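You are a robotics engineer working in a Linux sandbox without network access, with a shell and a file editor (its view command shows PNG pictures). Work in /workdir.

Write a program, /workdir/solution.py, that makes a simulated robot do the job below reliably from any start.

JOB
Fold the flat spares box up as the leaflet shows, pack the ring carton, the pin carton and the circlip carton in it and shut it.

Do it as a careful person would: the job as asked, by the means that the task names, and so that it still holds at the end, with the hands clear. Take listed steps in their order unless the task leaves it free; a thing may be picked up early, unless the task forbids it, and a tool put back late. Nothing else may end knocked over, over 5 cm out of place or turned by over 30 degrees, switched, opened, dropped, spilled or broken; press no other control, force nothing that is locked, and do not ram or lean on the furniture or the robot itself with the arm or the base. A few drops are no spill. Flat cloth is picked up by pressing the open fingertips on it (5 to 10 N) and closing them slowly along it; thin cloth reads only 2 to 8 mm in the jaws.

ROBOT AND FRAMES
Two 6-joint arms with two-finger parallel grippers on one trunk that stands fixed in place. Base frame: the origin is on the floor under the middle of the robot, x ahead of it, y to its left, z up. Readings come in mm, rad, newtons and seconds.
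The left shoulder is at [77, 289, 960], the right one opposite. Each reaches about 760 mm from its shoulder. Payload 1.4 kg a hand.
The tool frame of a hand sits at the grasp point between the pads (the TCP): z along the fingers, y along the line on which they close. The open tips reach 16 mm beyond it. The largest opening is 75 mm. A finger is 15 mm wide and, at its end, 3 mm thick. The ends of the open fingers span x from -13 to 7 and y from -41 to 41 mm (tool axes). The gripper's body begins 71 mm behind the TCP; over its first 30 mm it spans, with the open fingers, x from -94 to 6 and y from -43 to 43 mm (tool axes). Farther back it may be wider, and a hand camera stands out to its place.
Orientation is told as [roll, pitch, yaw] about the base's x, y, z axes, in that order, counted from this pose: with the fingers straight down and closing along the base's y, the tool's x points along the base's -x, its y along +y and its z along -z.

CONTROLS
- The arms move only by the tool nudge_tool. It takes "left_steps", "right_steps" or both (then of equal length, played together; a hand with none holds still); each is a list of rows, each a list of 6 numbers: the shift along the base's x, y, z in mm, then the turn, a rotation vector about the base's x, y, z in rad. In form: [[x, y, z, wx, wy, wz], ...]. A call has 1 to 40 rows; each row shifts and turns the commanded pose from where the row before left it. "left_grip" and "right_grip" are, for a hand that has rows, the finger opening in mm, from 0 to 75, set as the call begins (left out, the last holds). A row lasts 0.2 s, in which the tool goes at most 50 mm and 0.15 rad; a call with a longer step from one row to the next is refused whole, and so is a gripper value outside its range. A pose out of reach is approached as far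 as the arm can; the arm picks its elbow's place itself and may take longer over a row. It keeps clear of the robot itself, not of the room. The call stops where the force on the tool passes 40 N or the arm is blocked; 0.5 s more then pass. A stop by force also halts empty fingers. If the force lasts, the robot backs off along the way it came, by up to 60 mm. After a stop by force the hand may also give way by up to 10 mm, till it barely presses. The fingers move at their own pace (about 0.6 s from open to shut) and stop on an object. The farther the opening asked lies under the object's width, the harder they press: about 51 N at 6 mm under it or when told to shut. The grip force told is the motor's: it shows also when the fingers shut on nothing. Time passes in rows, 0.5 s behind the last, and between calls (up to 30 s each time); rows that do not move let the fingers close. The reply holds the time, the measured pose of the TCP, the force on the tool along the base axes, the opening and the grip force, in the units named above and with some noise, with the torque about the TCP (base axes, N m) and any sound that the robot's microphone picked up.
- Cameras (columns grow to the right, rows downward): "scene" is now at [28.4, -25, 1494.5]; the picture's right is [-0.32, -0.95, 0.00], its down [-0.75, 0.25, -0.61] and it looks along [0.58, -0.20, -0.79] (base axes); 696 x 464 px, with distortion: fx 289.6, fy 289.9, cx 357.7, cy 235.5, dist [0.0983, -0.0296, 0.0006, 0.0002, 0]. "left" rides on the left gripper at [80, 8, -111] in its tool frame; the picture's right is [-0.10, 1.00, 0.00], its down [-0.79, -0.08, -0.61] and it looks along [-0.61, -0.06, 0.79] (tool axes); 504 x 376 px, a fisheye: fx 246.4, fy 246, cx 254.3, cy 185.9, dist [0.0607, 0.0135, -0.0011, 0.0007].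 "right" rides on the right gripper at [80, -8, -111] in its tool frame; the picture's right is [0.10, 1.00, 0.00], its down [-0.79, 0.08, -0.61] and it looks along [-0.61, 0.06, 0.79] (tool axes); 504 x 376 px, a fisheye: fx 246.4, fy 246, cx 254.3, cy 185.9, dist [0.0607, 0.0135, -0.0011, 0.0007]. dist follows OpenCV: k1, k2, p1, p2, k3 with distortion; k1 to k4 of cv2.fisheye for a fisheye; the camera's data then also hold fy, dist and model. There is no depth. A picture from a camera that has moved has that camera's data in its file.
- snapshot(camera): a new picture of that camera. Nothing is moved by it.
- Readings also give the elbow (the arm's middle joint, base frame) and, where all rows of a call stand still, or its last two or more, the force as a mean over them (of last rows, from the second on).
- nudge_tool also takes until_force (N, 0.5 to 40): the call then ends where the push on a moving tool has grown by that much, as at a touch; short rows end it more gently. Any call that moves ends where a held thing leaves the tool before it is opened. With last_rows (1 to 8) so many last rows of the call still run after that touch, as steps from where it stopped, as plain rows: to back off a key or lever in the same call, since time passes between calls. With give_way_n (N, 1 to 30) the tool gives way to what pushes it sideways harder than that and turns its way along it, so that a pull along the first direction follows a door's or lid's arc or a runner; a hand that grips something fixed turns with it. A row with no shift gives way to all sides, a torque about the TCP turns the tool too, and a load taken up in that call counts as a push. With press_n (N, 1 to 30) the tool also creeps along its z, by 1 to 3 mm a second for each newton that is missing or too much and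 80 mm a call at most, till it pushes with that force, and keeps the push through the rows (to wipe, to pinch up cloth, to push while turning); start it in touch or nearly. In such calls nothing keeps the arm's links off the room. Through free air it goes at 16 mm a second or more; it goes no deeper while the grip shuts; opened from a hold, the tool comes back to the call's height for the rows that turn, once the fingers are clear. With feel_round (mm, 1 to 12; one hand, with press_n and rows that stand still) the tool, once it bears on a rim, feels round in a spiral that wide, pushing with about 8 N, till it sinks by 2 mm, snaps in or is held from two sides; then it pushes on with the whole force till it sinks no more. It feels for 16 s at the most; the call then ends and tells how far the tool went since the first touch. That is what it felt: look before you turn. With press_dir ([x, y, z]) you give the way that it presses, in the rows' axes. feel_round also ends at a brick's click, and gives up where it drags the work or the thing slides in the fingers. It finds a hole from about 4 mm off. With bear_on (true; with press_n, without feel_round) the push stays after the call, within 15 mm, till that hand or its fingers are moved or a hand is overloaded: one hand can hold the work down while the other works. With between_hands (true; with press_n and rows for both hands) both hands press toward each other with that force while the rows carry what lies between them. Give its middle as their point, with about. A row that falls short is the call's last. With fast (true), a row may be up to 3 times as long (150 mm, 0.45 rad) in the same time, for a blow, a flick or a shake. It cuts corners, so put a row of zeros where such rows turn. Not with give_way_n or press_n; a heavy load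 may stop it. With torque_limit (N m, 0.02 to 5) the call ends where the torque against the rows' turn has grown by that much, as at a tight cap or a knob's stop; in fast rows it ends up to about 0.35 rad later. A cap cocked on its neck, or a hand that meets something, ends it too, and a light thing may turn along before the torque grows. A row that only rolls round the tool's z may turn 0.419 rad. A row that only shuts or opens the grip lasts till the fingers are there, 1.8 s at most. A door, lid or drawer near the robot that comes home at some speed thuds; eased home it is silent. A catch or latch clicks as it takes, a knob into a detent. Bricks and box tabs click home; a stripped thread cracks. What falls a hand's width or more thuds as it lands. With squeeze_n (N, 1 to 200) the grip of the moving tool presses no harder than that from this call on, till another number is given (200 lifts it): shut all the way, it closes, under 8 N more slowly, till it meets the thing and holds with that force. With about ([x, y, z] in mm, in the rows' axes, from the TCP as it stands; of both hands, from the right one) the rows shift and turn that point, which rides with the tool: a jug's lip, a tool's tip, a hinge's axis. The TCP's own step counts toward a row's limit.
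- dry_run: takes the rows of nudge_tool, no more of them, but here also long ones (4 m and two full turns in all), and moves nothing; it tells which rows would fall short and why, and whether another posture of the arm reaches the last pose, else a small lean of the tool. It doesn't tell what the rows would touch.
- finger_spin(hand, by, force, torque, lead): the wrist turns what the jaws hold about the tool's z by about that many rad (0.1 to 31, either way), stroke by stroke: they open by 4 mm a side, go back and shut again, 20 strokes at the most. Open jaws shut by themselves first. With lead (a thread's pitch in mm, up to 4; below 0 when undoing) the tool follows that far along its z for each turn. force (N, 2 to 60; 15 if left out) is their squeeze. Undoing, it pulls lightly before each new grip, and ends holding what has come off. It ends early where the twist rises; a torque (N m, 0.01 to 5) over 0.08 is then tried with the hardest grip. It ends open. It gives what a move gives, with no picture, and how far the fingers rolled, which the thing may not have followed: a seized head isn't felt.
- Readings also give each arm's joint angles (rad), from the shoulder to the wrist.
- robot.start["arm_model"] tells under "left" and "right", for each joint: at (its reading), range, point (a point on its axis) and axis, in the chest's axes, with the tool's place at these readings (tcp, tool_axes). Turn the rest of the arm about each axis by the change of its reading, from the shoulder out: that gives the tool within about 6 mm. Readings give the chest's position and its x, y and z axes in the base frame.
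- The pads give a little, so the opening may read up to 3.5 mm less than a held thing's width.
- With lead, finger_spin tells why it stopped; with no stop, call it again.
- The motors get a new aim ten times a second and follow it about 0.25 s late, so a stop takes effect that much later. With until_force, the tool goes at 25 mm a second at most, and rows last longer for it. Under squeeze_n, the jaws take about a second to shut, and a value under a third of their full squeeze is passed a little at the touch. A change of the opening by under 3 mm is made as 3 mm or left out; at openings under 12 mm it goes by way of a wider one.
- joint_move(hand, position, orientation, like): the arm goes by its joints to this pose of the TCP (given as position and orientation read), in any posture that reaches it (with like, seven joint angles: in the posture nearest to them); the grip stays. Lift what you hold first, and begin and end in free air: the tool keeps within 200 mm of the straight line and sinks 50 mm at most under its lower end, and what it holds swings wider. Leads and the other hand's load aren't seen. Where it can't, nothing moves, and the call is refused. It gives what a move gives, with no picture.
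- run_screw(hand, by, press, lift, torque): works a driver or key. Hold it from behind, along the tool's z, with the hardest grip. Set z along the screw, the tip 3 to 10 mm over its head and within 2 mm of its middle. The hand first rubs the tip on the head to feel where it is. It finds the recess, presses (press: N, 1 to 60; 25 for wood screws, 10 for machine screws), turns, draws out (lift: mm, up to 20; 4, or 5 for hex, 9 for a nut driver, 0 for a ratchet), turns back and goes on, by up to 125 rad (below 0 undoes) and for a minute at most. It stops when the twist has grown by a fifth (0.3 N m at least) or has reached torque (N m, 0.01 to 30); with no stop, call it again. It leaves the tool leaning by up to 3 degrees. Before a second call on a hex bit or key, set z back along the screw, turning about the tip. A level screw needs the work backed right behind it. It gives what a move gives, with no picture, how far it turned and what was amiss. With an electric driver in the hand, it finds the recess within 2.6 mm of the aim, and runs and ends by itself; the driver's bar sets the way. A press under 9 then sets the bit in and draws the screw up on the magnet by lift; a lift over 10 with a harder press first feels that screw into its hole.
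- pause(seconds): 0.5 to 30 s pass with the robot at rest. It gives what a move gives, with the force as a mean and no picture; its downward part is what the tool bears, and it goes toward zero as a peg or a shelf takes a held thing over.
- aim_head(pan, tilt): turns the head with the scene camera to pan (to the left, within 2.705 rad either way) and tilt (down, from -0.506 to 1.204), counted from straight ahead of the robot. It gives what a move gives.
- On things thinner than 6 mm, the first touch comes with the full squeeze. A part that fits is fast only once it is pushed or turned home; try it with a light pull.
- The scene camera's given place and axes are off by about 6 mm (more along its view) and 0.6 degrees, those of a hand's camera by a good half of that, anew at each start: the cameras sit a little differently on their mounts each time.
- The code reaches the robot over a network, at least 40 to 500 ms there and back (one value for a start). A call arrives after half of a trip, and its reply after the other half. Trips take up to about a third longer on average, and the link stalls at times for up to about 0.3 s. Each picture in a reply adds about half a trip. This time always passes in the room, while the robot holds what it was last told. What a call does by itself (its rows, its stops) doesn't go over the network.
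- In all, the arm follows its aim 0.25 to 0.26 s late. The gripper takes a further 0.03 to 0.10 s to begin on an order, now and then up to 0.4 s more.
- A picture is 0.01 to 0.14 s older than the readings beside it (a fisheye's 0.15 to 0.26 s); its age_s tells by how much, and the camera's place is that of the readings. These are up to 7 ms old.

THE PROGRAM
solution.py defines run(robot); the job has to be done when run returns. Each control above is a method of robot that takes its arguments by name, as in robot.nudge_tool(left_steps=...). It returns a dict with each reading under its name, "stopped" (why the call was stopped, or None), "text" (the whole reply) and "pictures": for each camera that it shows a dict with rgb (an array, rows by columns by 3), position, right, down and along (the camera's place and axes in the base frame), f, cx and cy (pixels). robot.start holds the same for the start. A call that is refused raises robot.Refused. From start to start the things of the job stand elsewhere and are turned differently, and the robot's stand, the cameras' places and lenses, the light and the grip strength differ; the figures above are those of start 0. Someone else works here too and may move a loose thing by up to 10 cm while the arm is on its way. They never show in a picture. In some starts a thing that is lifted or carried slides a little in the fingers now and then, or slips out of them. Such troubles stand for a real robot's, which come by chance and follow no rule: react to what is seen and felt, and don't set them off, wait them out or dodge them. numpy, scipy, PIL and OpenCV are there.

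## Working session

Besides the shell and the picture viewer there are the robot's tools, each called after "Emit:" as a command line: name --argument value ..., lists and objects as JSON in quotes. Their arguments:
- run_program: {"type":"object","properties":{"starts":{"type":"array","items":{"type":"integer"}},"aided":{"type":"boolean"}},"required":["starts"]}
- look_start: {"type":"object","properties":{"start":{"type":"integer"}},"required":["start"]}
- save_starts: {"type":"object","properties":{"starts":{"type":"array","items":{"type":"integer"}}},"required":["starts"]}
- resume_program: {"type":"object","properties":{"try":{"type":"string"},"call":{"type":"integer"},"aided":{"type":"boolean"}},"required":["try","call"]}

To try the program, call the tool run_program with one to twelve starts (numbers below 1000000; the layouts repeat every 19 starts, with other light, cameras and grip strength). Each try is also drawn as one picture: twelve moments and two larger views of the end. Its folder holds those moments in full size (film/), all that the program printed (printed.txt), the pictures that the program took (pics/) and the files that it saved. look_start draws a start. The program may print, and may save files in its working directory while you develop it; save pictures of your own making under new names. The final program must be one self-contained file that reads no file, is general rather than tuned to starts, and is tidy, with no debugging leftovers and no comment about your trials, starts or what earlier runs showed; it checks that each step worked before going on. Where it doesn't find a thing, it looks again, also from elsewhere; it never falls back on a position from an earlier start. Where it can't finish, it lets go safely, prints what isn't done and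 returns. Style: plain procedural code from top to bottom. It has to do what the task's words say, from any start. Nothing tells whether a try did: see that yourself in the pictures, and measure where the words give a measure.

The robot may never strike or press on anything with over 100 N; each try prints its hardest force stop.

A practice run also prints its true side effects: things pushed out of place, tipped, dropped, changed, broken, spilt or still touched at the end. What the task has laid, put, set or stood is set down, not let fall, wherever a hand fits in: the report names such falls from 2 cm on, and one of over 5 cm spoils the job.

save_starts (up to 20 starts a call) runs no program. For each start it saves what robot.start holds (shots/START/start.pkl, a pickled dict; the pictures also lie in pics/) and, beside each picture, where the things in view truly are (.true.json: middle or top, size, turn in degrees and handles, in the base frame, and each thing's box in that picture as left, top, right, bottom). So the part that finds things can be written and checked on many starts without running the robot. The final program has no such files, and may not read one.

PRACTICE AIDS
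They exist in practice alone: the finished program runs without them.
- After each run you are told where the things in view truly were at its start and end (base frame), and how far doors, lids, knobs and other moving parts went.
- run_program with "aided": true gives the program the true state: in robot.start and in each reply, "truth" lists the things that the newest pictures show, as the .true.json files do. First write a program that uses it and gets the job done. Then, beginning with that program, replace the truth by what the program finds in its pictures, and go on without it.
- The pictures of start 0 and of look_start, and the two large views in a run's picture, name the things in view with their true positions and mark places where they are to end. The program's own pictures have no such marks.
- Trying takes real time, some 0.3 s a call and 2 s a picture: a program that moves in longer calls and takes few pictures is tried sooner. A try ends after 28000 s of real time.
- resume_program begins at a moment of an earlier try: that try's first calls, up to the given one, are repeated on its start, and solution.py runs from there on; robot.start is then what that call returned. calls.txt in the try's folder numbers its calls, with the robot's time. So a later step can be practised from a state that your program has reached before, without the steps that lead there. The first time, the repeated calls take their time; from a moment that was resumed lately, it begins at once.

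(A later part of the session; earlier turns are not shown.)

```bash
cd /workdir; cat src/j_slide.py src/n_shut.py
```

```text
# ---------------------------------------------------------------- sliding the box to where the hands can work

def stand_poses(job, stands):
    """Poses of the box for rows of x, y and yaw."""
    return np.concatenate([stands[..., :2], np.full_like(stands[..., :1], job.x[2])], -1), spin(2, stands[..., 2])


def stand_costs(job, stands):
    """Rates places for the box by its room from other things and by how well the table bears its floor."""
    poses = panel_poses((np.zeros(3), np.eye(3)), job.x[FOLDS])
    spots = grid_points(np.linspace(-75, 75, 6), np.arange(-160, 250, 25), [0])
    card = np.vstack([place(pose, np.vstack([EDGES.at[EDGES.panel == k][::4], spots[outside(PANELS[k], spots) <= 0]]))
                      for k, pose in enumerate(poses)])
    origins, rots = stand_poses(job, stands)
    points = origins[..., None, :] + turned(rots, card)
    floor = origins[..., None, :] + turned(rots, grid_points([-WALL_U, WALL_U], [-WALL_V, WALL_V], [0]))
    return (crowding(thing_gaps(job, points).min(-1), 8, 28) + 3 * (~on_table(job, floor)).sum(-1)
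            + crowding(block_gaps(SHELF_POSE, SHELF_HALF, points).min(-1), 4, 40))


def wall_pinches(job):
    """Spots and tool rotations, in the box frame, at which a standing wall can be pinched, and what they cost."""
    leans = np.arange(-40, 41, 10)
    if job.locked:
        walls = [(HOLD_SPOTS["front"][::2], tool_choices(np.pi / 2, [0], leans, [90, 270]))]
    else:
        walls = [(grid_points([s * (WALL_U + 24 / np.tan(fold(job, "side" + TAG[s])))], [-30, 0, 30], [24]),
                  tool_choices(heading_of(-s * EX), [12, 0, -10], leans, [90, 270]))
                 for s in (-1, 1) if fold(job, "side" + TAG[s]) > 62 * DEG]
    pairs = [(spot, rot) for spots, rots in walls for spot in spots for rot in rots]
    return np.reshape([p[0] for p in pairs], (-1, 3)), np.reshape([p[1] for p in pairs], (-1, 3, 3))


def slide_pieces(job, route):
    """Splits a route of the box into pieces that one pinch each can do. Returns None if it cannot be done."""
    spots, rots = wall_pinches(job)
    held = spots - np.einsum("nij,nj->ni", rots, lowest_point(rots) * [1, 0, 1])
    origins, axes = stand_poses(job, route)
    positions, turns = origins + np.einsum("kij,nj->nki", axes, held), axes @ rots[:, None]
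    touched = FRONT_PANELS if job.locked else ("side-", "side+")
    balls = arm_balls("left", np.zeros((len(rots), 6)), positions[:, 0], turns[:, 0], PINCH_OPENING)
    gaps = card_gaps(present_panels(job), balls, touched, FINGER_SIDE != 0)[:, :-len(LINK_BALLS)].min(1)
    costs = np.full((2,) + positions.shape[:2], np.inf)
    for i, hand in enumerate(HANDS):
        for k in range(len(route)):
            rated = path_costs(job, hand, positions[:, k, None], turns[:, k, None], PINCH_OPENING, [], np.zeros(3))
            costs[i, rated.keep, k] = rated.costs + (crowding(gaps, 3, 10) + 2 * (1 + rots[:, 2, 2]))[rated.keep]
    pieces, first = [], 0
    while first < len(route) - 1:
        worst = np.maximum.accumulate(costs[..., first:], -1)
        steps = (worst < 3).sum(-1) - 1
        if steps.max() < 1 or len(pieces) > 3:
            return None
        i, n = np.unravel_index(worst[..., steps.max()].argmin(), steps.shape)
        pieces.append(SimpleNamespace(hand=HANDS[i], spot=spots[n], rot=rots[n],
                                      route=route[first:first + steps.max() + 1]))
        first += steps.max()
    return pieces


def plan_slide(job, goal):
    """A clear way for the box to the place goal, as pieces, or None."""
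    start, count = job.x[STAND], 120
    moves = np.tile([*(goal - start)[:2], wrap(goal[2] - start[2])], (count, 1))
    if abs(moves[0, 2]) > 2:
        moves[::2, 2] -= np.sign(moves[0, 2]) * 2 * np.pi
    share = np.linspace(0, 1, int(np.linalg.norm(moves[0] * [1, 1, 300]) / 22) + 6)[:, None]
    waves, bows = np.sin(np.pi * share * [1, 2, 3]) / [1, 2, 3], np.zeros((3, 3))
    for spread in (1, 0.6, 0.3, 0.15):
        bows = bows + job.random.normal(0, spread, (count, 3, 3)) * np.linspace(0, 1, count)[:, None, None] * [80, 80, 0.3]
        routes = start + share * moves[:, None] + waves @ bows
        crowded = stand_costs(job, routes)
        crowded -= crowded[0, 0] * (1 - share[:, 0]) ** 2
        lengths = np.linalg.norm(np.diff(routes, axis=1) * [1, 1, 200], axis=-1).sum(1)
        ranks = np.argsort(crowded.max(1) + crowded.mean(1) + lengths / 200)
        for k in ranks[:2]:
            pieces = slide_pieces(job, routes[k]) if crowded[k].max() < 2.5 else None
            if pieces:
                return pieces
        bows, moves = bows[ranks[0]], moves[[ranks[0]] * count]
    return None


def slide_box(job, piece):
    """Pinches a wall and slides the box along a route."""
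    hand = piece.hand
    park(job, OTHER[hand])
    pinch_wall(job, hand, piece.spot, box_pose(job.x)[1] @ piece.rot)
    tool, box, thickness = tool_pose(job, hand), box_pose(job.x), job.arms[hand].opening
    held = local(box, tool[0]), box[1].T @ tool[1]
    share = np.linspace(0, 1, 2 * len(piece.route))
    route = between(piece.route, share * (len(piece.route) - 1))
    off = job.x[STAND] - route[0]
    origins, axes = stand_poses(job, route + np.outer(1 - share, [*off[:2], wrap(off[2])]))
    origins[:-1, 2] += 3
    stopped = follow(job, {hand: (origins + axes @ held[0], axes @ held[1])})
    tool = tool_pose(job, hand)
    rot = tool[1] @ held[1].T
    job.x[STAND] = *(tool[0] - rot @ held[0])[:2], heading_of(rot[:, 0])
    loosen(job, 6, 3 * DEG)
    if stopped or job.arms[hand].opening < thickness - 1.2:
        raise Failed("the box did not follow the hand")
    stand_off(job, hand)
    aim_head(job, heading_of(job.x))
    glance(job, hand)


def imagined(job, stand):
    """A copy of the job with the box at another place and both hands free."""
    trial = twin(job)
    trial.x[STAND] = stand
    trial.arms = {hand: SimpleNamespace(**{**vars(arm), "holds": None}) for hand, arm in job.arms.items()}
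    return trial


def stands_to_try(job, liked):
    """Free places for the box, well apart, from those nearest to a liked one or to its mirror image on."""
    liked = liked + [(x, -y, 180 - yaw) for x, y, yaw in liked]
    stands = grid_points(np.arange(260, 541, 15), np.arange(-300, 301, 15), np.arange(-180, 180, 7.5) * DEG)

    def apart(other):
        offsets = stands - other
        return np.hypot(np.hypot(offsets[:, 0], 0.6 * offsets[:, 1]), 130 * wrap(offsets[:, 2]))

    ranks = np.min([apart([x, y, yaw * DEG]) for x, y, yaw in liked], 0) + 0.12 * apart(job.x[STAND])
    ranks += 25 * (np.cos(stands[:, 2]) * np.cos(job.x[5]) < 0)
    nearest = np.argsort(ranks)[:12000]
    stands, ranks = stands[nearest], ranks[nearest]
    costs = stand_costs(job, stands)
    ranks = np.where(costs < 1.5, ranks + 25 * costs, np.inf)
    picks = []
    while len(picks) < 80 and np.isfinite(ranks.min()):
        picks.append(stands[ranks.argmin()])
        ranks[apart(picks[-1]) < 32] = np.inf
    return picks


def slide_for(job, move, total):
    """The pieces of a slide to a place at which a move costs clearly less than total; none if there is no such place."""
    best, pieces = total - 1, []
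    for tried, stand in enumerate(stands_to_try(job, move.liked)):
        if best < move.fair - 1 + 0.12 * tried and (pieces or tried > 24):
            break
        total = move.planner(imagined(job, stand), move).total
        way = plan_slide(job, stand) if total < best else None
        if way:
            best, pieces = total, way
    return pieces


def find_plan(job, move):
    """Plans a move. Where the hands cannot do it well, the box is first slid to a better place."""
    plan = move.planner(job, move)
    for _ in range(3):
        pieces = slide_for(job, move, plan.total) if plan.total > move.fair and len(wall_pinches(job)[0]) else []
        if not pieces:
            break
        for piece in pieces:
            slide_box(job, piece)
        plan = move.planner(job, move)
    if plan is NO_PLAN:
        raise Failed("the hands cannot get at the box")
    return plan


def let_go(job):
    """Frees both hands, the one that holds the box down last, and parks them."""
    for hand in sorted(HANDS, key=lambda h: job.arms[h].holds is not None):
        if np.linalg.norm(tool_pose(job, hand)[0] - park_pose(hand)[0]) > 40:
            stand_off(job, hand, np.clip(job.x[2] + 72 - tip_place(job, hand)[2], 45, 75))
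    first, second = sorted(HANDS, key=lambda h: -tool_pose(job, h)[0][2])
    try:
        park(job, first)
    except Failed:
        stand_off(job, first)
    park(job, second)
    park(job, first)


def try_move(job, move, attempt):
    """Plans and plays a move; later attempts go about it differently. After trouble it lets go and looks again."""
    job.variety, before = 0.5 * attempt, job.x[FOLDS].copy()
    job.tried = job.tried if attempt else []
    try:
        job.tried = job.tried + [find_plan(job, move)]
        move.player(job, move, job.tried[-1])
    except (Failed, job.robot.Refused):
        let_go(job)
        doubt(job, PANELS[INDEX[move.panel]].line, 20 * DEG)
        look_again(job)
    if (job.x[FOLDS] - before).max() > 8 * DEG:
        job.tried = []
    job.variety = 0.0


# ---------------------------------------------------------------- shutting the lid

TUCK_LID = 64 * DEG  # the lid's angle at which the flap is pushed over the front wall


def lid_track(job, u, bases, count, every=1):
    """Tool poses (candidate, stage) in which the open hand's front finger brings the lid up and over till it is ajar."""
    back, lid = fold(job, "back") / DEG, fold(job, "lid") / DEG
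    edge = place(present_panels(job)[INDEX["lid"]], [0, 252.6, 0])[2] - table_height(job)
    pitch = np.interp(edge, [60, 76], [-22, -36])
    # Rows: back wall, lid and the hand's pitch in degrees, the finger's depth past the lid's edge, and its push.
    # The finger goes low early: from higher up it would bend the lid first, and the wings would jam on the back ears.
    rows = np.array([(back, lid, pitch, 22, 0.8), (max(45, back + 5), max(24, lid), -36, 75, 1.5),
                     (88, max(24, lid), -36, 80, 2.2), (90, max(52, lid + 3), -34, 70, 1.6)])
    table = between(rows, np.interp(np.linspace(*rows[[0, 3], :2].sum(1), count), rows[:, :2].sum(1), range(4)))
    stages = [folded(job, dict(back=row[0] * DEG, lid=row[1] * DEG)) for row in table]
    box = box_pose(job.x)[1]
    turns = table[:, 2:3] * DEG * box[:, 0]
    rots = turn(turns) @ bases[:, None]
    points = claw_points(WIDE, [-np.sign(bases[0, :, 1] @ box[:, 1])])[::every]
    lids = [poses[INDEX["lid"]] for poses in stages]
    positions = [touch_positions(rots[:, k], points, place(lid, [u, 252.6, 0]), lid[1][:, 1], lid[1][:, 2], table[k, 3])[0]
                 for k, lid in enumerate(lids)]
    normals = np.array([lid[1][:, 2] for lid in lids])
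    return SimpleNamespace(stages=stages, points=np.stack(positions, 1), rots=rots, turns=turns, normals=normals,
                           forces=table[:, 4:] * normals, steering=0.08)


def lid_stop(job, position, rot, angle):
    """The tool's position, in line with position, at which its rear finger stands just behind the back wall
    and its front finger holds the lid down to angle."""
    box = box_pose(job.x)
    claws = turned(box[1].T @ rot, claw_points(WIDE))
    front = claws[:, 1] < np.median(claws[:, 1])
    v = WALL_V + 5 - claws[~front, 1].min()
    out = np.array([0, np.cos(angle), np.sin(angle)])
    height = (HALF_CARD - ((claws[front] + [0, v - WALL_V, -WALL_H]) @ out).min()) / out[2]
    return place(box, [local(box, position)[0], v, height])


def tuck_track(job, u):
    """The track on which a fingertip pushes the flap upright."""
    back, lid, flap = (fold(job, name) for name in ("back", "lid", "flap"))
    stages = [folded(job, dict(flap=angle)) for angle in np.linspace(flap, 1.5 * np.pi - back - lid, 12)]
    inward = box_pose(job.x)[1][:, 1]
    points = np.array([place(poses[INDEX["flap"]], [u, 292, -HALF_CARD]) for poses in stages]) - 8 * EZ
    points[:, 2] = np.maximum(points[:, 2], job.x[2] + 55)
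    return SimpleNamespace(points=np.vstack([points, points[-1] + 6 * inward]), normals=np.tile(inward, (13, 1)),
                           forces=np.outer([*np.linspace(1, 3.5, 12), 4], inward), steering=0.08)


def tuck_choices(job, hand):
    inward = box_pose(job.x)[1][:, 1]
    rots = tool_choices(heading_of(inward), [15], np.arange(-36, 37, 12), [90, 270])
    tips = TIP + 2.5 * np.sign(rots[:, :, 1] @ inward)[:, None] * EY
    us = np.repeat([-20, 0, 20], len(rots))
    rots, tips = np.tile(rots, (3, 1, 1)), np.tile(tips, (3, 1))
    points = in_box(job, us[:, None, None] * EX + [[0, -100, 76], [0, -56, 62]])
    stages = [folded(job, dict(back=np.pi / 2, lid=TUCK_LID, flap=flap * DEG)) for flap in (57, 115)]
    rated = path_costs(job, hand, points - np.einsum("nij,nj->ni", rots, tips)[:, None], np.repeat(rots[:, None], 2, 1),
                       0, stages, 4 * inward, ("flap", "lid", *FRONT_PANELS), FINGER_SIDE != 0)
    rated.rots, rated.tips, rated.us = rots[rated.keep], tips[rated.keep], us[rated.keep]
    rated.costs += 1 + rated.rots[:, 2, 2] + 0.005 * np.abs(rated.us)
    return rated


def plan_shut(job, move):
    tucks, options = {hand: tuck_choices(job, hand) for hand in HANDS}, []
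    touched = ["lid", "flap", "back", "back ear-", "back ear+"]
    for u, twist in grid_points([-30, 0, 30], [90, 270], [0])[:, :2]:
        bases = tool_choices(box_heading(job, -EY), [0], np.arange(-30, 31, 10), [twist])
        track = lid_track(job, u, bases, 7, 3)
        start = track.points[:, :1] - 35 * track.rots[:, :1, :, 2] - 8 * track.normals[0]
        stops = [[lid_stop(job, position, rot, angle) for angle in (TUCK_LID, np.pi / 2)]
                 for position, rot in zip(track.points[:, -1], track.rots[:, -1])]
        positions, rots = np.concatenate([start, track.points, stops], 1), track.rots[:, [0, *range(7), 6, 6]]
        forces = np.vstack([np.zeros(3), track.forces, -2 * EZ, -6 * EZ])
        for hand in HANDS:
            rated = path_costs(job, hand, positions, rots, WIDE, track.stages[:1] + track.stages, forces, touched,
                               FINGER_SIDE != 0)
            rated.costs += 3 * (1 + bases[rated.keep, 2, 2]) + 0.003 * abs(u)
            tuck = tucks[OTHER[hand]]
            for i in best_few(rated, 6) if len(tuck.keep) else ():
                costs = (tuck.costs + crowding(arms_gap(tuck.balls, rated.balls[i, -2:]).min(1), 16, 40)
                         + crowding(arms_gap(tuck.aimed, rated.aimed[i, -2:]).min(1), 14, 30))
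                k = costs.argmin()
                pusher = SimpleNamespace(hand=OTHER[hand], rot=tuck.rots[k], tip=tuck.tips[k], at=tuck.us[k])
                options.append(SimpleNamespace(hand=hand, cost=rated.costs[i] + costs[k], balls=rated.balls[i, :-2],
                                               aimed=rated.aimed[i, :-2], rot=bases[rated.keep[i]], tip=np.zeros(3), at=u,
                                               points=track.points[0], forces=track.forces, pusher=pusher))
    return pair_up(job, options, "rim", track.stages)


def bring_lid_over(job, plan):
    hand = plan.hand
    track = lid_track(job, plan.at, plan.rot[None], 20)
    rot = track.rots[0, 0]
    travel(job, hand, (track.points[0, 0] - 35 * rot[:, 2] - 8 * track.normals[0], rot), WIDE)
    glance(job, hand)
    track = lid_track(job, plan.at, plan.rot[None], 20)
    track.points = track.points[0]
    slide(job, hand, (track.points[0] - 6 * track.normals[0], track.rots[0, 0]), 8)
    expect(job, "back", 70 * DEG, 15 * DEG)
    expect(job, "lid", 40 * DEG, 15 * DEG)
    if push_along(job, plan, track, 30, 1, 25)[0] < 17:
        raise Failed("the lid did not come over")
    plan.rot = track.rots[0, -1]
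    expect(job, "back", 88 * DEG, 2 * DEG)
    expect(job, "lid", 52 * DEG, 5 * DEG)


def lower_lid(job, plan, angle, force):
    """Presses the lid down to an angle. Returns the force that it last took."""
    here, down = tool_pose(job, plan.hand)[0], np.tile(-EZ, (4, 1))
    goal = lid_stop(job, here, plan.rot, angle)
    track = SimpleNamespace(points=np.linspace([*goal[:2], here[2]], goal, 4), normals=down, forces=force * down, steering=0.05)
    expect(job, "lid", angle, 4 * DEG)
    return push_along(job, plan, track, 12, 4, 15)[1] if here[2] > goal[2] + 1 else force * down[0]


def set_lid_ajar(job, plan):
    """Holds the lid so high that the upright flap clears the front wall, and corrects it by eye."""
    force = lower_lid(job, plan, TUCK_LID, 1.6)
    for _ in range(4):
        glance(job, plan.pusher.hand)
        miss = fold(job, "back") + fold(job, "lid") - np.pi / 2 - TUCK_LID
        if abs(miss) < 2.5 * DEG:
            return
        goal = tool_pose(job, plan.hand)[0] + np.clip(70 * miss, -8, 14) * EZ
        through(job, plan.hand, [goal] * 2, plan.rot, plan.tip, [force] * 2, rest=1)
        expect(job, "lid", fold(job, "lid") - miss, 5 * DEG)
    glance(job, plan.pusher.hand)


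def draw_back(job, hand, offsets):
    """Takes a hand off the box through offsets in the box frame, as far as it reaches."""
    position, rot = tool_pose(job, hand)
    job.arms[hand].holds = None
    points = position + np.array(offsets) @ box_pose(job.x)[1].T
    reached = np.cumprod(motor_joints(job, hand, points, np.tile(rot, (len(points), 1, 1)))[1] > 0) > 0
    if reached.any():
        through(job, hand, points[reached], rot, np.zeros(3), free=True)
    if not reached.all():
        stand_off(job, hand, 20)


def tuck_flap(job, plan):
    """While one hand holds the lid ajar, the other pushes the flap upright and keeps it so till it is in the box."""
    pusher, holder = plan.pusher, job.arms[plan.hand]
    draw_back(job, pusher.hand, [(0, 0, 0), (0, -2, 3), (0, -14, 8), (0, -28, 16), (0, -40, 24)])
    travel(job, pusher.hand, at_tip(in_box(job, [pusher.at, -100, 76]), pusher.rot, pusher.tip))
    set_lid_ajar(job, plan)
    track = tuck_track(job, pusher.at)
    slide(job, pusher.hand, at_tip(track.points[0] - 5 * track.normals[0], pusher.rot, pusher.tip), 8, tip=pusher.tip)
    holder.holds, holder.hold_aim = np.zeros(3), holder.aim.copy()
    pusher.force = push_along(job, pusher, track, 9, 1.5, 12)[1]
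    holder.holds = None
    reach = box_tip(job, pusher)[1]
    if reach < -60:
        raise Failed("the flap did not go over the front wall")
    for angle, back in ((70, 2.5), (75, 4.25), (80, 5.5)):
        lean_on(job, pusher, [pusher.at, reach - back, 56], [0, 3.5, 0], 2)
        lower_lid(job, plan, angle * DEG, 4)
    draw_back(job, pusher.hand, [(0, -1, 0), (0, -5, 3), (0, -14, 10), (0, -25, 25)])


def shut_lid(job, move, plan):
    take_hold(job, plan)
    bring_lid_over(job, plan)
    tuck_flap(job, plan)
    lower_lid(job, plan, 92 * DEG, 5)
    wait(job, 3)
    draw_back(job, plan.hand, [(0, min(up, 10), up) for up in (1, 3, 5, 8, 11, 14, 18, 22, 35, 50)])
    for name, angle in (("back", 88), ("lid", 93), ("flap", 86)):
        expect(job, name, angle * DEG, 20 * DEG)


def is_shut(job):
    """With the hands clear, looks whether the lid lies on the box and hides the cartons."""
    let_go(job)
    doubt(job, PANELS[INDEX["flap"]].line, 20 * DEG)
    view = look_again(job)
    return (fold(job, "back") + fold(job, "lid") > 172 * DEG
            and not any(find_carton(job, view, name, job.x[:3], 90) for name in CARTON_SIZE))


def shut_box(job):
    move = SimpleNamespace(planner=plan_shut, player=shut_lid, liked=FLAT_STANDS + WING_STANDS, fair=1.8, panel="flap")
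    for attempt in range(7):
        try_move(job, move, attempt)
        if is_shut(job):
            return
        if attempt % 2 and min(fold(job, "flap") - 43 * DEG, fold(job, "wing-") - 76 * DEG, fold(job, "wing+") - 76 * DEG) < 0:
            fold_wings(job)
    raise Failed("the lid does not stay shut")


# ---------------------------------------------------------------- the job

STEPS = [("finding the flat box", survey),
         ("standing the side walls up", raise_sides),
         ("folding the ears in", fold_ears),
         ("raising the front wall", raise_front),
         ("rolling the inner wall over till its tabs click", lock_front),
         ("squaring the back ears", square_back_ears),
         ("raising the back wall", raise_back),
         ("folding the lid's wings and flap", fold_wings),
         ("packing the cartons", pack_cartons),
         ("shutting the lid", shut_box)]


def run(robot):
    job = new_job(robot)
    for k, (_, step) in enumerate(STEPS):
        try:
            step(job)
        except (Failed, robot.Refused) as trouble:
            print(f"Stopped, as {trouble}. Not done: {'; '.join(what for what, _ in STEPS[k:])}.")
            break
    else:
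        print("The box is folded, packed and shut.")
    try:
        let_go(job)
    except (Failed, robot.Refused) as trouble:
        print(f"The hands are not both clear, as {trouble}.")
```

```bash
cd /workdir; cat dev/roll1.py dev/common.py; grep -v '^$' runs/103_start79/out.txt | sed -n '/--- lock_front/,$p' | cut -c1-170 | head -120
```

```text
DEV.verbose=True
_oj=open_jaws
def open_jaws(job,hand,opening):
    print('   before open',trs(),'w',job.arms[hand].opening, tb())
    snap(job,'left','right','scene')
    _oj(job,hand,opening)
    print('   after open',trs(), tb())
def press_tabs(job,hand,rot):
    print('   after stand off',trs(), tb()); snap(job,'left','right','scene')
    raise RuntimeError('stop')
def tipbox(job,h,T=TIP): return local(box_pose(job.x),tip_place(job,h,T))
def tr(name): return DEV.truth.get(TRUE_NAMES[SHORT.index(name)],{}).get('now',np.nan)
def tb():
    b=DEV.truth.get('flat spares box'); return b['centre']+[b['yaw'],b['tilt']] if b else [0]*5
def cheat(job):
    for n,k in zip(TRUE_NAMES,PANELS[1:]):
        t=DEV.truth.get(n,{}).get('now')
        if t is not None: expect(job,k.name,t*DEG,1*DEG)
def trs(job=None):
    s=''
    for i,k in enumerate(SHORT):
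        t=tr(k); e=job.x[FOLDS][i]/DEG if job else t
        if abs(t-DEV.shown.get(k,0))>2.5 or abs(t-e)>6: s+=' %s %.0f'%(k,t)+('/%.0f'%e if abs(t-e)>2.5 else '')+('MISS' if abs(t-e)>12 else ''); DEV.shown[k]=t
    return s+(' TILT %.0f'%tb()[4] if tb()[4]>1 else '')
DEV.shown={}; DEV.cheat=True; DEV.extra=True; DEV.verbose=False
def snap(job,*names):
    for n in names: take_picture(job,n)
def note(job,hand,tag=''):
    b=tb(); print('%4d %s %s box %.0f %.0f y%.0f (%+.0f %+.0f %+.0f)'%(DEV.calls,hand[0],tag,b[0],b[1],b[3],job.x[0]-b[0],job.x[1]-b[1],wrap(job.x[5]-b[3]*DEG)/DEG)+trs(job))
_glance=glance; _look_again=look_again; _read=read_creases; _fit_share=fit_share
def fit_share(views):
    DEV.share=' '.join('%d/%d'%(v.fit.shown,v.fit.sought) for v in views); return _fit_share(views)
def glance(job,hand):
    try: _glance(job,hand)
    finally: note(job,hand,DEV.share)
def look_again(job):
    try: return _look_again(job)
    finally: note(job,'A',DEV.share)
_find_plan=find_plan
def find_plan(job,move):
    t=time.process_time(); name=move.planner.__name__[5:]+' '+getattr(move,'panel',getattr(move,'name',''))
    try: p=_find_plan(job,move)
    finally: t=time.process_time()-t
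    B=box_pose(job.x)[1]
    print('%4d >> %s: %s %.1f/%.1f at %s z %s hold %s %s var %.1f %.0fs'%(DEV.calls,name,p.hand[0],getattr(p,'cost',0),p.total,np.round(getattr(p,'at',getattr(p,'slot',0))),(B.T@p.rot[:,2]*100).round(),getattr(p,'spot',[0,0])[:2],(B.T@getattr(p,'hold_rot',B)[:,2]*100).round(),job.variety,t))
    return p
_slide_box=slide_box
def slide_box(job,piece):
    print('%4d >> slide %s at %s from %s to %s'%(DEV.calls,piece.hand[0],piece.spot,(piece.route[0]/[1,1,DEG]).round(),(piece.route[-1]/[1,1,DEG]).round())); _slide_box(job,piece)
_try_move=try_move
def try_move(job,move,attempt):
    ckpt(job,'%d'%DEV.calls,DEV.step,True); _try_move(job,move,attempt)
def _failed(self,*a):
    Exception.__init__(self,*a); print('%4d !! %s'%(DEV.calls,a[0]),trs())
Failed.__init__=_failed
_lean_on=lean_on
def lean_on(job,plan,point,force,rows=5):
    _lean_on(job,plan,point,force,rows)
    if DEV.verbose: print('       lean',np.array(point,float),force,'at',box_tip(job,plan),trs())
_push_along=push_along
def push_along(job,plan,track,*a):
    r=_push_along(job,plan,track,*a); print('       pushed %.0f%% %.1f N'%(100*r[0]/(len(track.points)-1),np.linalg.norm(r[1])),trs()); return r
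DEV_STEPS=[(f.__name__,f) for _,f in STEPS]

def DEVSHOW(job,move,plan,tag):
    arm=job.arms[plan.hand]; way=PANELS[INDEX[move.crease]].way; i,o=pry_tips(job,move,plan.rot,arm.opening); i,o=tipbox(job,plan.hand,i),tipbox(job,plan.hand,o)
    _print('%s%s[w%.1f g%.0f z%.0f I%.0f,%.1f O%.0f,%.1f t%.0f]'%('\n      ' if tag=='press' else '',tag,arm.opening,job.reply[plan.hand+'_grip_force'],job.reply[plan.hand+'_wrist_force'][2],way@i,i[2],way@o,o[2],tr(SHORT[INDEX[move.crease]-1])),end=' ',file=_out,flush=True)
--- lock_front at call 308, clock 700
 308 >> roll inner: r 0.3/0.9 at 0 z [ 26.  -0. -97.] hold [-32.  40.] [0. 0. 0.] var 0.0 1s
 310 r 75/85 box 0 0 y0 (+413 +133 -8)
       pushed 96% 8.6 N 
 343 r 18/50 142/158 53/60 box 0 0 y0 (+413 +131 -8)
 370 r 25/49 148/157 55/65 box 0 0 y0 (+413 +130 -8)
 370 >> roll inner: r 0.9/1.7 at 0 z [ 26.  -0. -97.] hold [ 0. 40.] [ 34. -58. -74.] var 0.5 1s
 377 r 15/65 96/130 75/79 box 0 0 y0 (+414 +130 -8)
       pushed 0% 7.8 N 
 393 !! the inner wall was not caught 
 401 A 253/256 box 0 0 y0 (+413 +132 -9)
 401 >> roll inner: r 0.4/1.3 at 0 z [ 38.  -0. -92.] hold [ 0. 40.] [ 35. -58. -74.] var 1.0 1s
 407 r 64/103 75/92 64/68 box 0 0 y0 (+413 +133 -9)
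       pushed 98% 8.3 N 
   [427] stopped in row 1 (right hand): the force on the tool passed its limit at 40 N (the readings are from after the stop); the commanded pose is now the measured one
 428 !! the inner wall was not caught 
 437 A 271/273 box 0 0 y0 (+413 +131 -9)
 437 >> roll inner: r 0.7/1.8 at 12 z [ 38.  -0. -92.] hold [ 0. 40.] [ 35. -58. -74.] var 1.5 1s
 443 r 65/91 98/114 87/93 box 0 0 y0 (+413 +132 -9)
       pushed 63% 8.3 N 
 465 r 24/53 82/135 62/66 box 0 0 y0 (+409 +132 -9)
 492 r 27/52 82/136 66/74 box 0 0 y0 (+408 +131 -9)
 492 >> roll inner: r 1.0/2.0 at 0 z [ 26.  -0. -97.] hold [ 0. 40.] [ 30. -34. -89.] var 2.0 1s
 499 r 85/94 box 0 0 y0 (+408 +131 -9)
       pushed 100% 7.8 N 
 516 r 76/86 box 0 0 y0 (+408 +130 -8)
 543 r 34/57 62/122 81/93 box 0 0 y0 (+407 +129 -8)
 543 >> roll inner: r 1.7/2.6 at 12 z [ 38.  -0. -92.] hold [ 0. 40.] [ 33. -59. -74.] var 2.5 1s
 550 r 79/81 box 0 0 y0 (+407 +130 -8)
       pushed 0% 7.8 N 
 558 !! the inner wall was not caught 
 566 A 247/250 box 0 0 y0 (+404 +133 -8)
 566 !! the inner wall's tabs have not clicked home 
Traceback (most recent call last):
  File "solution.py", line 3202, in run
  File "solution.py", line 2488, in lock_front
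<run_path>.Failed: the inner wall's tabs have not clicked home
--- fail at call 566, clock 1171
```

```bash
cd /workdir; cat src/i_fold.py; cat src/h_hold.py
```

```text
# ---------------------------------------------------------------- bending creases

CREASE_MOMENT = 0.92  # N mm for each mm of crease, while it yields
KEPT_SHARE = 0.58     # of the angle at which a crease is held for some seconds


def crease_moment(name):
    panel = PANELS[INDEX[name]]
    on_crease = panel.corners[np.abs((panel.corners - panel.point[:2]) @ panel.way[:2]) < 0.1]
    return CREASE_MOMENT * np.linalg.norm(on_crease[0] - on_crease[-1])


def lever(name, spot):
    """Distance on the flat blank from a crease to a spot."""
    panel = PANELS[INDEX[name]]
    return (spot - panel.point[:2]) @ panel.way[:2]


def crease_angle(poses, k):
    panel = PANELS[k]
    way = poses[panel.parent][1].T @ poses[k][1] @ panel.way
    return np.arctan2(way[2], way @ panel.way)


def push_along(job, plan, track, stride, most, stray):
    """Pushes a panel along a track, a stride (mm) at a time, and harder (by most N at most) while the finger trails.

    The track has points of the plan's tip, the forces there and the panel's normals. It ends where the finger
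    is more than stray off the track. Returns the index reached and the last force.
    """
    fine = np.linspace(0, len(track.points) - 1, 400)
    points = between(track.points, fine)
    length = np.r_[0, np.cumsum(np.linalg.norm(np.diff(points, axis=0), axis=1))]
    at, extra, steer, stalls = 0, 0.0, np.zeros(3), 0
    for _ in range(int(length[-1] / stride) + 8):
        goal = min(np.searchsorted(length, length[at] + stride), len(fine) - 1)
        rows = np.linspace(fine[at], fine[goal], 5)[1:]
        forces = between(track.forces, rows) + extra * between(track.normals, rows) + steer
        rots = turn(between(getattr(track, "turns", 0 * track.points), rows)) @ plan.rot
        through(job, plan.hand, between(track.points, rows), rots, plan.tip, forces, forces)
        here = tip_place(job, plan.hand, plan.tip)
        before, at = at, np.linalg.norm(points - here, axis=1).argmin()
        stalled = length[at] < length[before] + 1
        stalls = stalls + (stalled and (extra >= most or length[at] > length[-1] - 5))
        if np.linalg.norm(here - points[at]) > stray or length[at] > length[-1] - 1.5 or stalls > 1:
            break
        extra = np.clip(extra + 0.13 * (length[goal] - length[at] - 1) + 0.6 * stalled, -1, most)
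        steer = np.clip(steer + track.steering * (points[at] - here), -2, 2)
    return fine[at], forces[-1]


def pad_foot(rots, inward):
    """For open fingers, the outer of which stands on the table: the tool's point at the foot of its pad."""
    sides = -np.sign(rots[:, :, 1] @ inward)
    points = np.einsum("nij,nkj->nki", rots, claw_points(WIDE, [1]) * np.stack([1 + 0 * sides, sides, 1 + 0 * sides], 1)[:, None])
    heights = points[..., 2] - points[..., 2].min(1, keepdims=True)
    rows = np.arange(len(rots))
    pick = np.where(heights <= 2.5, points @ inward, -np.inf).argmax(1)
    return np.einsum("nji,nj->ni", rots, points[rows, pick] - heights[rows, pick, None] * EZ)


def lift_arc(job, lift, spot, shares):
    """The track of an edge's lower corner at shares of a lift, with the stages and the ways out."""
    rises = lift.rise * np.asarray(shares, float)
    angles = fold(job, lift.crease) + rises
    giving = np.minimum(rises / (12 * DEG), 1) + 0.25 * np.maximum(rises / (12 * DEG) - 1, 0) ** 0.7
    stages = [folded(job, {lift.crease: angle, **{name: fold(job, name) + most * give for name, most in lift.giving.items()}})
              for angle, give in zip(angles, giving)]
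    points = np.array([place(poses[INDEX[lift.panel]], [*spot, -HALF_CARD]) for poses in stages])
    crease, pose = PANELS[INDEX[lift.crease]], stages[0][INDEX[lift.crease]]
    axis = pose[1] @ crease.axis
    normals = unit(np.cross(axis, points - place(pose, crease.point)))
    ways = np.cross(normals, axis)
    need = crease_moment(lift.crease) / lever(lift.crease, spot)
    bending = need * np.interp(rises, [0, 0.2, 0.6], [0, 1, 1.15])
    thrust = max(3.2 + 1.7 * need, 6.5) + 0.5 * min(job.variety, 2) + 0 * angles
    if points[0, 2] > table_height(job) + 3.5:
        thrust = np.interp(angles, [0.5, 1.1], [2.2 + 0.9 * need, 1.0 + 0.3 * need])
    return SimpleNamespace(stages=stages, points=points, ways=ways, normals=normals, steering=0.0, angles=angles,
                           depth=np.clip(points[0, 2] - table_height(job), 0, 11),
                           forces=bending[:, None] * normals - thrust[:, None] * ways)


def plan_lift(job, lift):
    options = []
    for spot in lift.spots:
        arc = lift_arc(job, lift, spot, [0, 0, 0.35, 0.7, 1])
        stages, points, ways, forces = arc.stages, arc.points - arc.depth * EZ, arc.ways, arc.forces
        points[0], forces[0] = points[0] + 10 * ways[0] + 20 * EZ, 0
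        # The hand is turned a little, so that the lowest corner of the pad meets the edge first.
        askew, lean = grid_points([0, 6, 13], np.arange(-45, 46, 9), [0])[:, :2].T
        choices = np.concatenate([tool_choices(heading_of(-ways[0]) + a * DEG * np.sign(b), [6, 9, 14], [b], [90, 270], False)
                                  for a, b in zip(askew, lean)])
        awkward = np.repeat(0.06 * np.abs(askew - 6), 6) + 2 * (1 + choices[:, 2, 2]) + 8 * np.abs(choices[:, 2, 1]) - 0.8
        tips = pad_foot(choices, -ways[0])
        rots = np.repeat(choices[:, None], len(points), 1)
        positions = points - np.einsum("nkij,nj->nki", rots, tips)
        for hand in HANDS:
            rated = path_costs(job, hand, positions, rots, WIDE, stages, forces, [lift.panel])
            rated.costs += awkward[rated.keep]
            options += [SimpleNamespace(hand=hand, cost=rated.costs[i], balls=rated.balls[i], aimed=rated.aimed[i],
                                        rot=choices[rated.keep[i]], tip=tips[rated.keep[i]], at=spot,
                                        points=points[1:], forces=forces[1:]) for i in best_few(rated, 5)]
    return pair_up(job, options, lift.support, stages[1:])


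def touch_down(job, hand, point, rot, tip):
    """Lowers a fingertip at a point of the table till it sinks no more. Returns whether it met anything."""
    through(job, hand, [point + up * EZ for up in (13, 8, 4, 1, -2)], rot, tip, rest=1)
    for depth in (6, 10, 14):
        before = tip_place(job, hand, tip)[2]
        through(job, hand, [point - (depth - 2) * EZ, point - depth * EZ], rot, tip)
        if before - tip_place(job, hand, tip)[2] < 1.0 and tip_place(job, hand, tip)[2] > point[2] - depth + 4:
            return True
    return False


def meet_edge(job, plan, arc):
    """Sets the outer fingertip down beside an edge and slides it home. Returns where it is, from the edge."""
    hand, rot, tip = plan.hand, plan.rot, plan.tip
    foot, out = arc.points[0] - arc.depth * EZ, unit(arc.ways[0] * [1, 1, 0])
    if arc.depth > 10:
        through(job, hand, [foot + 8 * out + up * EZ for up in (14, 6, 2, 0)], rot, tip)
        on_table = False
    else:
        on_table = touch_down(job, hand, foot + 6 * out, rot, tip)
    here = tip_place(job, hand, tip)
    goal = np.r_[foot[:2], here[2] if on_table else max(here[2], foot[2] - 9)]
    share = np.minimum(np.arange(1, 9) / 5, 1)[:, None]
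    forces = -2.5 * share * out
    if on_table:
        forces = between(np.array([-4 * EZ, -7 * out - 4.5 * EZ, arc.forces[0] - 1.5 * EZ]), [0, .3, .6, .8, 1, 1, 1.5, 2])
    through(job, hand, here + share * (goal - here), rot, tip, forces, forces)
    miss = tip_place(job, hand, tip) - arc.points[0]
    return miss - max(miss @ out - 2, 0) * out


def lift_edge(job, lift, plan):
    """Pushes the pad of an open finger against a low edge and carries it up by friction."""
    hand, rot, tip = plan.hand, plan.rot, plan.tip
    take_hold(job, plan)
    arc = lift_arc(job, lift, plan.at, [0])
    travel(job, hand, at_tip(arc.points[0] + 8 * unit(arc.ways[0] * [1, 1, 0]) + 20 * EZ, rot, tip), WIDE)
    glance(job, hand)
    arc = lift_arc(job, lift, plan.at, np.linspace(0, 1, 13))
    angles = arc.angles
    arc.points = arc.points + meet_edge(job, plan, arc)
    reached, force = push_along(job, plan, arc, lift.stride * (1 if arc.depth < 3.5 else 1.5), 2.5,
                                6 + 0.7 * arc.depth)
    wait(job, 2)
    back = between(arc.points, reached * np.array([1, 0.9, 0.75, 0.6]))
    out = unit(arc.ways[0] * [1, 1, 0])
    leaving = [*back[:2], back[2] + 2 * out, back[3] + 9 * out, back[3] + 12 * out + 12 * EZ, back[3] + 12 * out + 28 * EZ]
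    fading = np.outer([0.55, 0.25, 0, 0, 0, 0], force)
    through(job, hand, leaving, rot, tip, fading, fading, free=True)
    expect(job, lift.crease, max(angles[0], 0.6 * np.interp(reached, np.arange(13), angles) - 0.06), 14 * DEG)
    doubt(job, set(PANELS[INDEX[lift.panel]].line) - {INDEX[lift.crease]}, 2 * DEG)
    glance(job, hand)


def touch_positions(rots, points, edge_point, outward, push, depth):
    """Tool positions at which the finger (its points) reaches depth past a panel's edge and just touches it,
    and how far from its end it touches."""
    along = np.cross(outward, push)
    axis = rots[..., 2] - (rots[..., 2] @ along)[:, None] * along
    inward = np.where((axis @ push < 0)[:, None], unit(axis), -outward)
    sideways = np.cross(along, -inward)
    cloud = turned(rots, points)
    deep, lead = np.einsum("cnj,cj->cn", cloud, inward), np.einsum("cnj,cj->cn", cloud, sideways)
    deepest = deep.max(1)
    counted = deep > deepest[:, None] - depth
    lead = np.where(counted, lead, -np.inf)
    near = np.exp((lead - lead.max(1, keepdims=True)) / 0.7)
    middle = (near * (cloud @ along)).sum(1) / near.sum(1)
    short = deepest - (near * deep).sum(1) / near.sum(1)
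    return (edge_point + inward * (depth - deepest)[:, None] - sideways * (lead.max(1) + HALF_CARD)[:, None]
            - along * middle[:, None]), short


def stroke_stages(job, stroke, count):
    """The panels' poses at even steps of a stroke, and the size of its push at each."""
    angles = np.array([list(key.values()) for key in stroke.keys])
    length = np.r_[0, np.cumsum(np.abs(np.diff(angles, axis=0)).max(1) + 1e-6)]
    steps = np.linspace(0, length[-1], count)
    stages = [folded(job, {name: np.interp(s, length, angles[:, k]) for k, name in enumerate(stroke.keys[0])})
              for s in steps]
    return stages, np.interp(steps, length, stroke.pushes)


def stroke_path(job, stroke, spot, rots, points, stages, sizes):
    """Tool positions and forces (candidate, stage) of a push on a panel."""
    positions, forces, shorts = [], [], []
    for poses, size in zip(stages, sizes):
        origin, axes = poses[INDEX[stroke.panel]]
        outward, push = axes @ stroke.outward, axes[:, 2]
        position, short = touch_positions(rots, points, place((origin, axes), [*spot, 0]), outward, push, stroke.depth)
        low = position[:, 2] + turned(rots, points[points[:, 2] == 16])[..., 2].min(1) - table_height(job)
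        positions.append(position + np.maximum(4 - low, 0)[:, None] * EZ)
        slant = -(rots[..., 2] @ push) / np.maximum(-(rots[..., 2] @ outward) - 0.15, 0.01)
        forces.append(size * (push - np.clip(slant + 0.3, 0, stroke.thrust)[:, None] * outward))
        shorts.append(short)
    return np.stack(positions, 1), np.stack(forces, 1), np.stack(shorts, 1)


def entry_shift(stroke, stages, rots):
    """From where the finger first touches to where it waits, clear of the panel."""
    push = stages[0][INDEX[stroke.panel]][1][:, 2]
    across = push - (rots[..., 2] @ push)[..., None] * rots[..., 2]
    return -9 * unit(across * [1, 1, 0])


def plan_stroke(job, stroke):
    stages, sizes = stroke_stages(job, stroke, 5)
    normals = np.array([poses[INDEX[stroke.panel]][1][:, 2] for poses in stages])
    choices = tool_choices(heading_of(normals.sum(0)), np.arange(-42, 43, 14), np.arange(-42, 43, 14), np.arange(0, 360, 30))
    points = claw_points(0)[::3]
    options = []
    for spot in stroke.spots:
        contacts = np.array([place(poses[INDEX[stroke.panel]], [*spot, 0]) for poses in stages])
        for hand in HANDS:
            near = choices[motor_joints(job, hand, contacts[2] - choices @ TIP, choices)[1] > -0.15]
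            if len(near) == 0:
                continue
            positions, forces, shorts = stroke_path(job, stroke, spot, near, points, stages, sizes)
            waiting = positions[:, :1] + entry_shift(stroke, stages, near)[:, None] + 25 * EZ
            rated = path_costs(job, hand, np.concatenate([waiting, positions], 1),
                               np.repeat(near[:, None], len(stages) + 1, 1), 0, stages[:1] + stages,
                               np.concatenate([0 * waiting, forces], 1), [stroke.panel], FINGER_SIDE != 0)
            near, positions, forces = near[rated.keep], positions[rated.keep], forces[rated.keep]
            reach = np.linalg.norm(positions + (near @ TIP)[:, None] - contacts, axis=-1)
            rated.costs += (1.5 * (1 + near[:, 2, 2]) + 0.12 * ((reach / stroke.depth - 1) ** 2).sum(1)
                            + 2 * np.maximum(-(near[:, :, 2] @ normals[:2].T) - 0.85, 0).sum(1)
                            + stroke.by_tip * (shorts[rated.keep, :2].mean(1) / stroke.depth
                                               + 3.3 * np.maximum(-(near[:, :, 2] @ normals[0]) - 0.25, 0)))
            options += [SimpleNamespace(hand=hand, cost=rated.costs[i], balls=rated.balls[i], aimed=rated.aimed[i],
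                                        rot=near[i], tip=np.zeros(3), at=spot, points=contacts, forces=forces[i])
                        for i in best_few(rated, 6)]
    return pair_up(job, options, stroke.support, stages)


def play_stroke(job, stroke, plan):
    """Pushes a panel round with the shut fingers, holds it till the crease has set, and lets it come back."""
    hand, rot = plan.hand, plan.rot
    take_hold(job, plan)
    for last in (False, True):
        stages, sizes = stroke_stages(job, stroke, 20)
        positions, forces, _ = (a[0] for a in stroke_path(job, stroke, plan.at, rot[None], claw_points(0), stages, sizes))
        waiting = positions[0] + entry_shift(stroke, stages, rot)
        if not last:
            travel(job, hand, (waiting + 25 * EZ, rot), 0)
            glance(job, hand)
    normals = np.array([poses[INDEX[stroke.panel]][1][:, 2] for poses in stages])
    forces *= np.minimum(np.arange(1, len(stages) + 1) / 3, 1)[:, None]
    through(job, hand, [waiting + 22 * EZ, waiting + 12 * EZ, waiting + 4 * EZ, waiting, positions[0]], rot, plan.tip)
    track = SimpleNamespace(points=positions, forces=forces, normals=normals, steering=0.08)
    reached, force = push_along(job, plan, track, stroke.stride, stroke.extra, 14)
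    wait(job, 4)
    back = np.linspace(reached, stroke.back * reached, 10)[1:]
    fading = (force @ between(normals, reached)) * np.linspace(0.7, -0.3, len(back)).clip(0)
    points = between(positions, back) + np.outer(np.linspace(0, stroke.rise, len(back)), EZ)
    leaving = points[-1] - 5 * between(normals, back[-1]) * [1, 1, 0]
    fading = np.vstack([fading[:, None] * between(normals, back), np.zeros((3, 3))])
    through(job, hand, [*points, leaving, leaving + 12 * EZ, leaving + 26 * EZ], rot, plan.tip, fading, fading, free=True)
    held = np.interp(reached, np.arange(len(stages)), [crease_angle(poses, INDEX[stroke.panel]) for poses in stages])
    expect(job, stroke.panel, max(fold(job, stroke.panel), KEPT_SHARE * held), 18 * DEG)
    doubt(job, PANELS[INDEX[stroke.panel]].line[:-1], 7 * DEG)
    doubt(job, [k for k, panel in enumerate(PANELS) if panel.parent == INDEX[stroke.panel]], 10 * DEG)
    glance(job, hand)


# ---------------------------------------------------------------- holding the box down

HOLD_FORCE = 16.0
HOLD_SPOTS = {"floor": grid_points([-64, -32, 0, 32, 64], [-40, -20, 0, 20, 40], [HALF_CARD]),
              "front": grid_points([-50, -25, 0, 25, 50], [-68], [24]),
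              "rim": grid_points([-50, -25, 0, 25, 50], [-69], [49.6])}
NO_PLAN = SimpleNamespace(total=14.0)


def claw_points(opening, sides=(1, -1)):
    """Points along the edges of the fingers' ends."""
    z = np.r_[np.arange(16, 6, -0.5), np.arange(6, -26, -1.5)]
    back, front, thick = (np.interp(-z, -FINGER[:, 0], FINGER[:, k]) for k in (1, 2, 3))
    edges = [np.stack([x, y, z], 1) for x in (back, front) for y in (0 * thick, thick)]
    edges += [np.array([[x, y, 16] for x in np.linspace(-5, 6, 12) for y in (0, 1.25, 2.5)])]
    return np.vstack([(np.vstack(edges) + [0, opening / 2, 0]) * [1, side, 1] for side in sides])


def lowest_point(rot, opening=0.0):
    """The tool's point that is lowest at each of these rotations."""
    points = claw_points(opening)
    points = points[points[:, 2] == 16]
    return points[turned(rot, points)[..., 2].argmin(-1)]


def hold_choices(job, hand, support, stages):
    """Ways in which the hand could press on the floor, or pinch the front wall, while the box goes through stages."""
    spots = HOLD_SPOTS[support]
    point = in_box(job, spots)
    if support == "floor":
        toward = bearing(hand, point.mean(0))
        twist, lean, sideways = grid_points([-1.5, -1, -0.5, 0, 0.5, 1, 1.5], [0, 0.2, 0.4, 0.55, 0.7, 0.85],
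                                            [-0.5, -0.25, 0, 0.25, 0.5]).T
        rots = hand_rotation(toward + twist, np.hypot(lean, sideways), toward + np.arctan2(sideways, lean))
        square = tool_choices(box_heading(job, EY), [-24, -12, 0, 12, 24], np.arange(-36, 37, 12), [90, 270])
        rots, twist = np.concatenate([rots, square]), np.r_[twist, np.ones(len(square))]
        opening, force, touched, awkward = 0, HOLD_FORCE, (), 0.03 * twist ** 2
    elif support == "rim":
        rots = tool_choices(box_heading(job, EY), [14, 22, 30, 38], np.arange(-36, 37, 12), [90, 270])
        opening, force, touched, awkward = 0, HOLD_FORCE, FRONT_PANELS, 0
    else:
        rots = tool_choices(box_heading(job, EY), [0], np.arange(-40, 41, 10), [90, 270])
        opening, force, touched, awkward = PINCH_OPENING, HOLD_FORCE / 2, FRONT_PANELS, 0
    positions = point[:, None] - np.einsum("nij,nj->ni", rots, lowest_point(rots))
    spot, pick = np.divmod(np.arange(len(spots) * len(rots)), len(rots))
    rated = path_costs(job, hand, positions.reshape(-1, 1, 3), rots[pick][:, None], opening, [], -force * EZ)
    spot, pick = spot[rated.keep], pick[rated.keep]
    choices = SimpleNamespace(spots=spots[spot], rots=rots[pick], balls=rated.balls[:, 0], aimed=rated.aimed[:, 0],
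                              costs=rated.costs + 0.4 + (1 + rots[:, 2, 2] + awkward)[pick])
    arm = job.arms[hand]
    if arm.holds is not None and np.linalg.norm(spots - arm.holds, axis=1).min() < 1:
        present = dict(spots=arm.holds, rots=np.zeros((3, 3)), balls=present_balls(job, hand), costs=job.variety,
                       aimed=aimed_balls(hand, arm.aim, np.zeros(3), 0)[0])
        for key, value in present.items():
            setattr(choices, key, np.concatenate([getattr(choices, key), [value]]))
    gaps = card_gaps(stages[0], choices.balls, touched, FINGER_SIDE != 0)
    for poses in stages[1:]:
        still = ["~" + p.name for p, a, b in zip(PANELS, poses, stages[0]) if np.allclose(a[1], b[1])]
        gaps = np.minimum(gaps, card_gaps(poses, choices.balls, [*touched, *still], FINGER_SIDE != 0))
    choices.costs += crowding((gaps / np.where(FINGER_SIDE != 0, 1.0, 1.5)).min(-1, initial=99), 4, 14)
    return choices


def hold_strain(job, spots, points, forces):
    """How near the floor, held at each of the spots, comes to tipping or turning under forces at points."""
    box = box_pose(job.x)
    points, forces = local(box, points), forces @ box[1]
    down = HOLD_FORCE - forces[:, 2]
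    centres = (HOLD_FORCE * spots[:, None] - forces[:, 2:] * points + forces * points[:, 2:]) / down[:, None]
    twists = np.cross(points - spots[:, None], forces)[..., 2] / down
    return (crowding(-outside(PANELS[0], centres).max(1), 5, 45)
            + 0.5 * (np.abs(twists).max(1) / 20) ** 2)


def best_few(rated, count):
    """Indices into rated of its cheapest candidates whose hands lie well apart."""
    costs, picks = rated.costs.copy(), []
    body = rated.balls[:, rated.balls.shape[1] // 2, [CAMERA_BALL, CAMERA_BALL - 1]].reshape(len(costs), 6)
    while len(picks) < count and len(costs) and costs.min() < 10:
        picks.append(costs.argmin())
        costs[np.linalg.norm(body - body[picks[-1]], axis=1) < 75] = np.inf
    return picks


def retry_cost(job, hand, at, rot):
    """What it costs to go about a move as in the attempts that failed."""
    return sum(0.4 * np.array_equal(failed.at, at) + 0.4 * (np.linalg.norm(turn_between(failed.rot, rot)) < 0.3)
               for failed in job.tried if failed.hand == hand)


def pair_up(job, options, support, stages):
    """Picks the best of the working hand's options that leaves the other hand a way to hold the support down."""
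    choices, best = {}, NO_PLAN
    for option in options:
        option.cost += retry_cost(job, option.hand, option.at, option.rot)
    for option in sorted(options, key=lambda o: o.cost):
        if option.cost >= best.total:
            break
        helper = OTHER[option.hand]
        if helper not in choices:
            choices[helper] = hold_choices(job, helper, support, stages)
        holds = choices[helper]
        if len(holds.costs) == 0:
            continue
        costs = holds.costs + (support == "floor") * hold_strain(job, holds.spots, option.points, option.forces)
        for few in np.array_split(np.argsort(costs)[:720], 12):
            few = few[option.cost + costs[few] < best.total]
            if len(few) == 0:
                break
            totals = option.cost + costs[few] + crowding(arms_gap(holds.balls[few], option.balls), 20, 50)
            few, totals = few[totals < best.total], totals[totals < best.total]
            totals += crowding(arms_gap(holds.aimed[few], option.aimed), 14, 30)
            if len(few) and totals.min() < best.total:
                pick, best = few[totals.argmin()], option
                best.total, best.support, best.spot, best.hold_rot = totals.min(), support, holds.spots[pick], holds.rots[pick]
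    return best


def press_down(job, hand, spot, rot):
    """Holds the box down with the shut fingers of one hand."""
    tip = lowest_point(rot)
    if job.arms[hand].holds is not None:
        stand_off(job, hand)
    travel(job, hand, at_tip(in_box(job, spot) + 22 * EZ, rot, tip), 0)
    if spot[2] > HALF_CARD:
        glance(job, hand)
        settle(job, hand, at_tip(in_box(job, spot) + 16 * EZ, rot, tip), tip)
    path = line(tool_pose(job, hand), at_tip(in_box(job, spot), rot, tip), tip=tip, rows=4)
    path = joined(path, *[(path[0][-1:], path[1][-1:])] * 7)
    job.arms[hand].holds = spot
    rising = [0, 0, 0, 0.03, 0.08, 0.15, 0.3, 0.5, 0.7, 0.87, 1]
    if follow(job, {hand: path}, pushes={hand: np.outer(rising, -HOLD_FORCE * EZ)}):
        raise Failed(f"the {hand} hand could not hold the box down")


def pinch_wall(job, hand, spot, rot):
    """Takes a standing wall between the jaws."""
    tip = lowest_point(rot) * [1, 0, 1]
    if job.arms[hand].holds is not None:
        stand_off(job, hand)
    pose = at_tip(in_box(job, spot), rot, tip)
    travel(job, hand, (pose[0] - rot[:, 2] * 45 / -rot[2, 2], rot), PINCH_OPENING)
    glance(job, hand)
    slide(job, hand, at_tip(in_box(job, spot), rot, tip), 12)
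    job.arms[hand].holds = spot
    thinnest, thickest = (5, 14) if job.locked else (0.7, 6)
    if not thinnest < shut_jaws(job, hand, 32) < thickest:
        raise Failed(f"the {hand} hand missed a wall of the box")


def make_room(job, hand, pose):
    """Parks the other hand if it is in the way of this pose."""
    balls = arm_balls(hand, motor_joints(job, hand, *pose)[0], *pose, 0)
    if arms_gap(balls, present_balls(job, OTHER[hand])) < 45:
        park(job, OTHER[hand])


def take_hold(job, plan):
    """Puts the helping hand where the plan wants it, if it is not there yet."""
    helper = OTHER[plan.hand]
    if job.arms[plan.hand].holds is not None:
        stand_off(job, plan.hand)
    if not plan.hold_rot.any():
        return
    make_room(job, helper, at_tip(in_box(job, plan.spot), plan.hold_rot))
    if plan.support == "front":
        pinch_wall(job, helper, plan.spot, plan.hold_rot)
        through(job, helper, [tool_pose(job, helper)[0] - EZ] * 4, plan.hold_rot, np.zeros(3),
                np.outer([0.1, 0.2, 0.35, 0.5], -HOLD_FORCE * EZ))
    else:
        press_down(job, helper, plan.spot, plan.hold_rot)
    job.arms[helper].hold_aim = job.arms[helper].aim.copy()
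```

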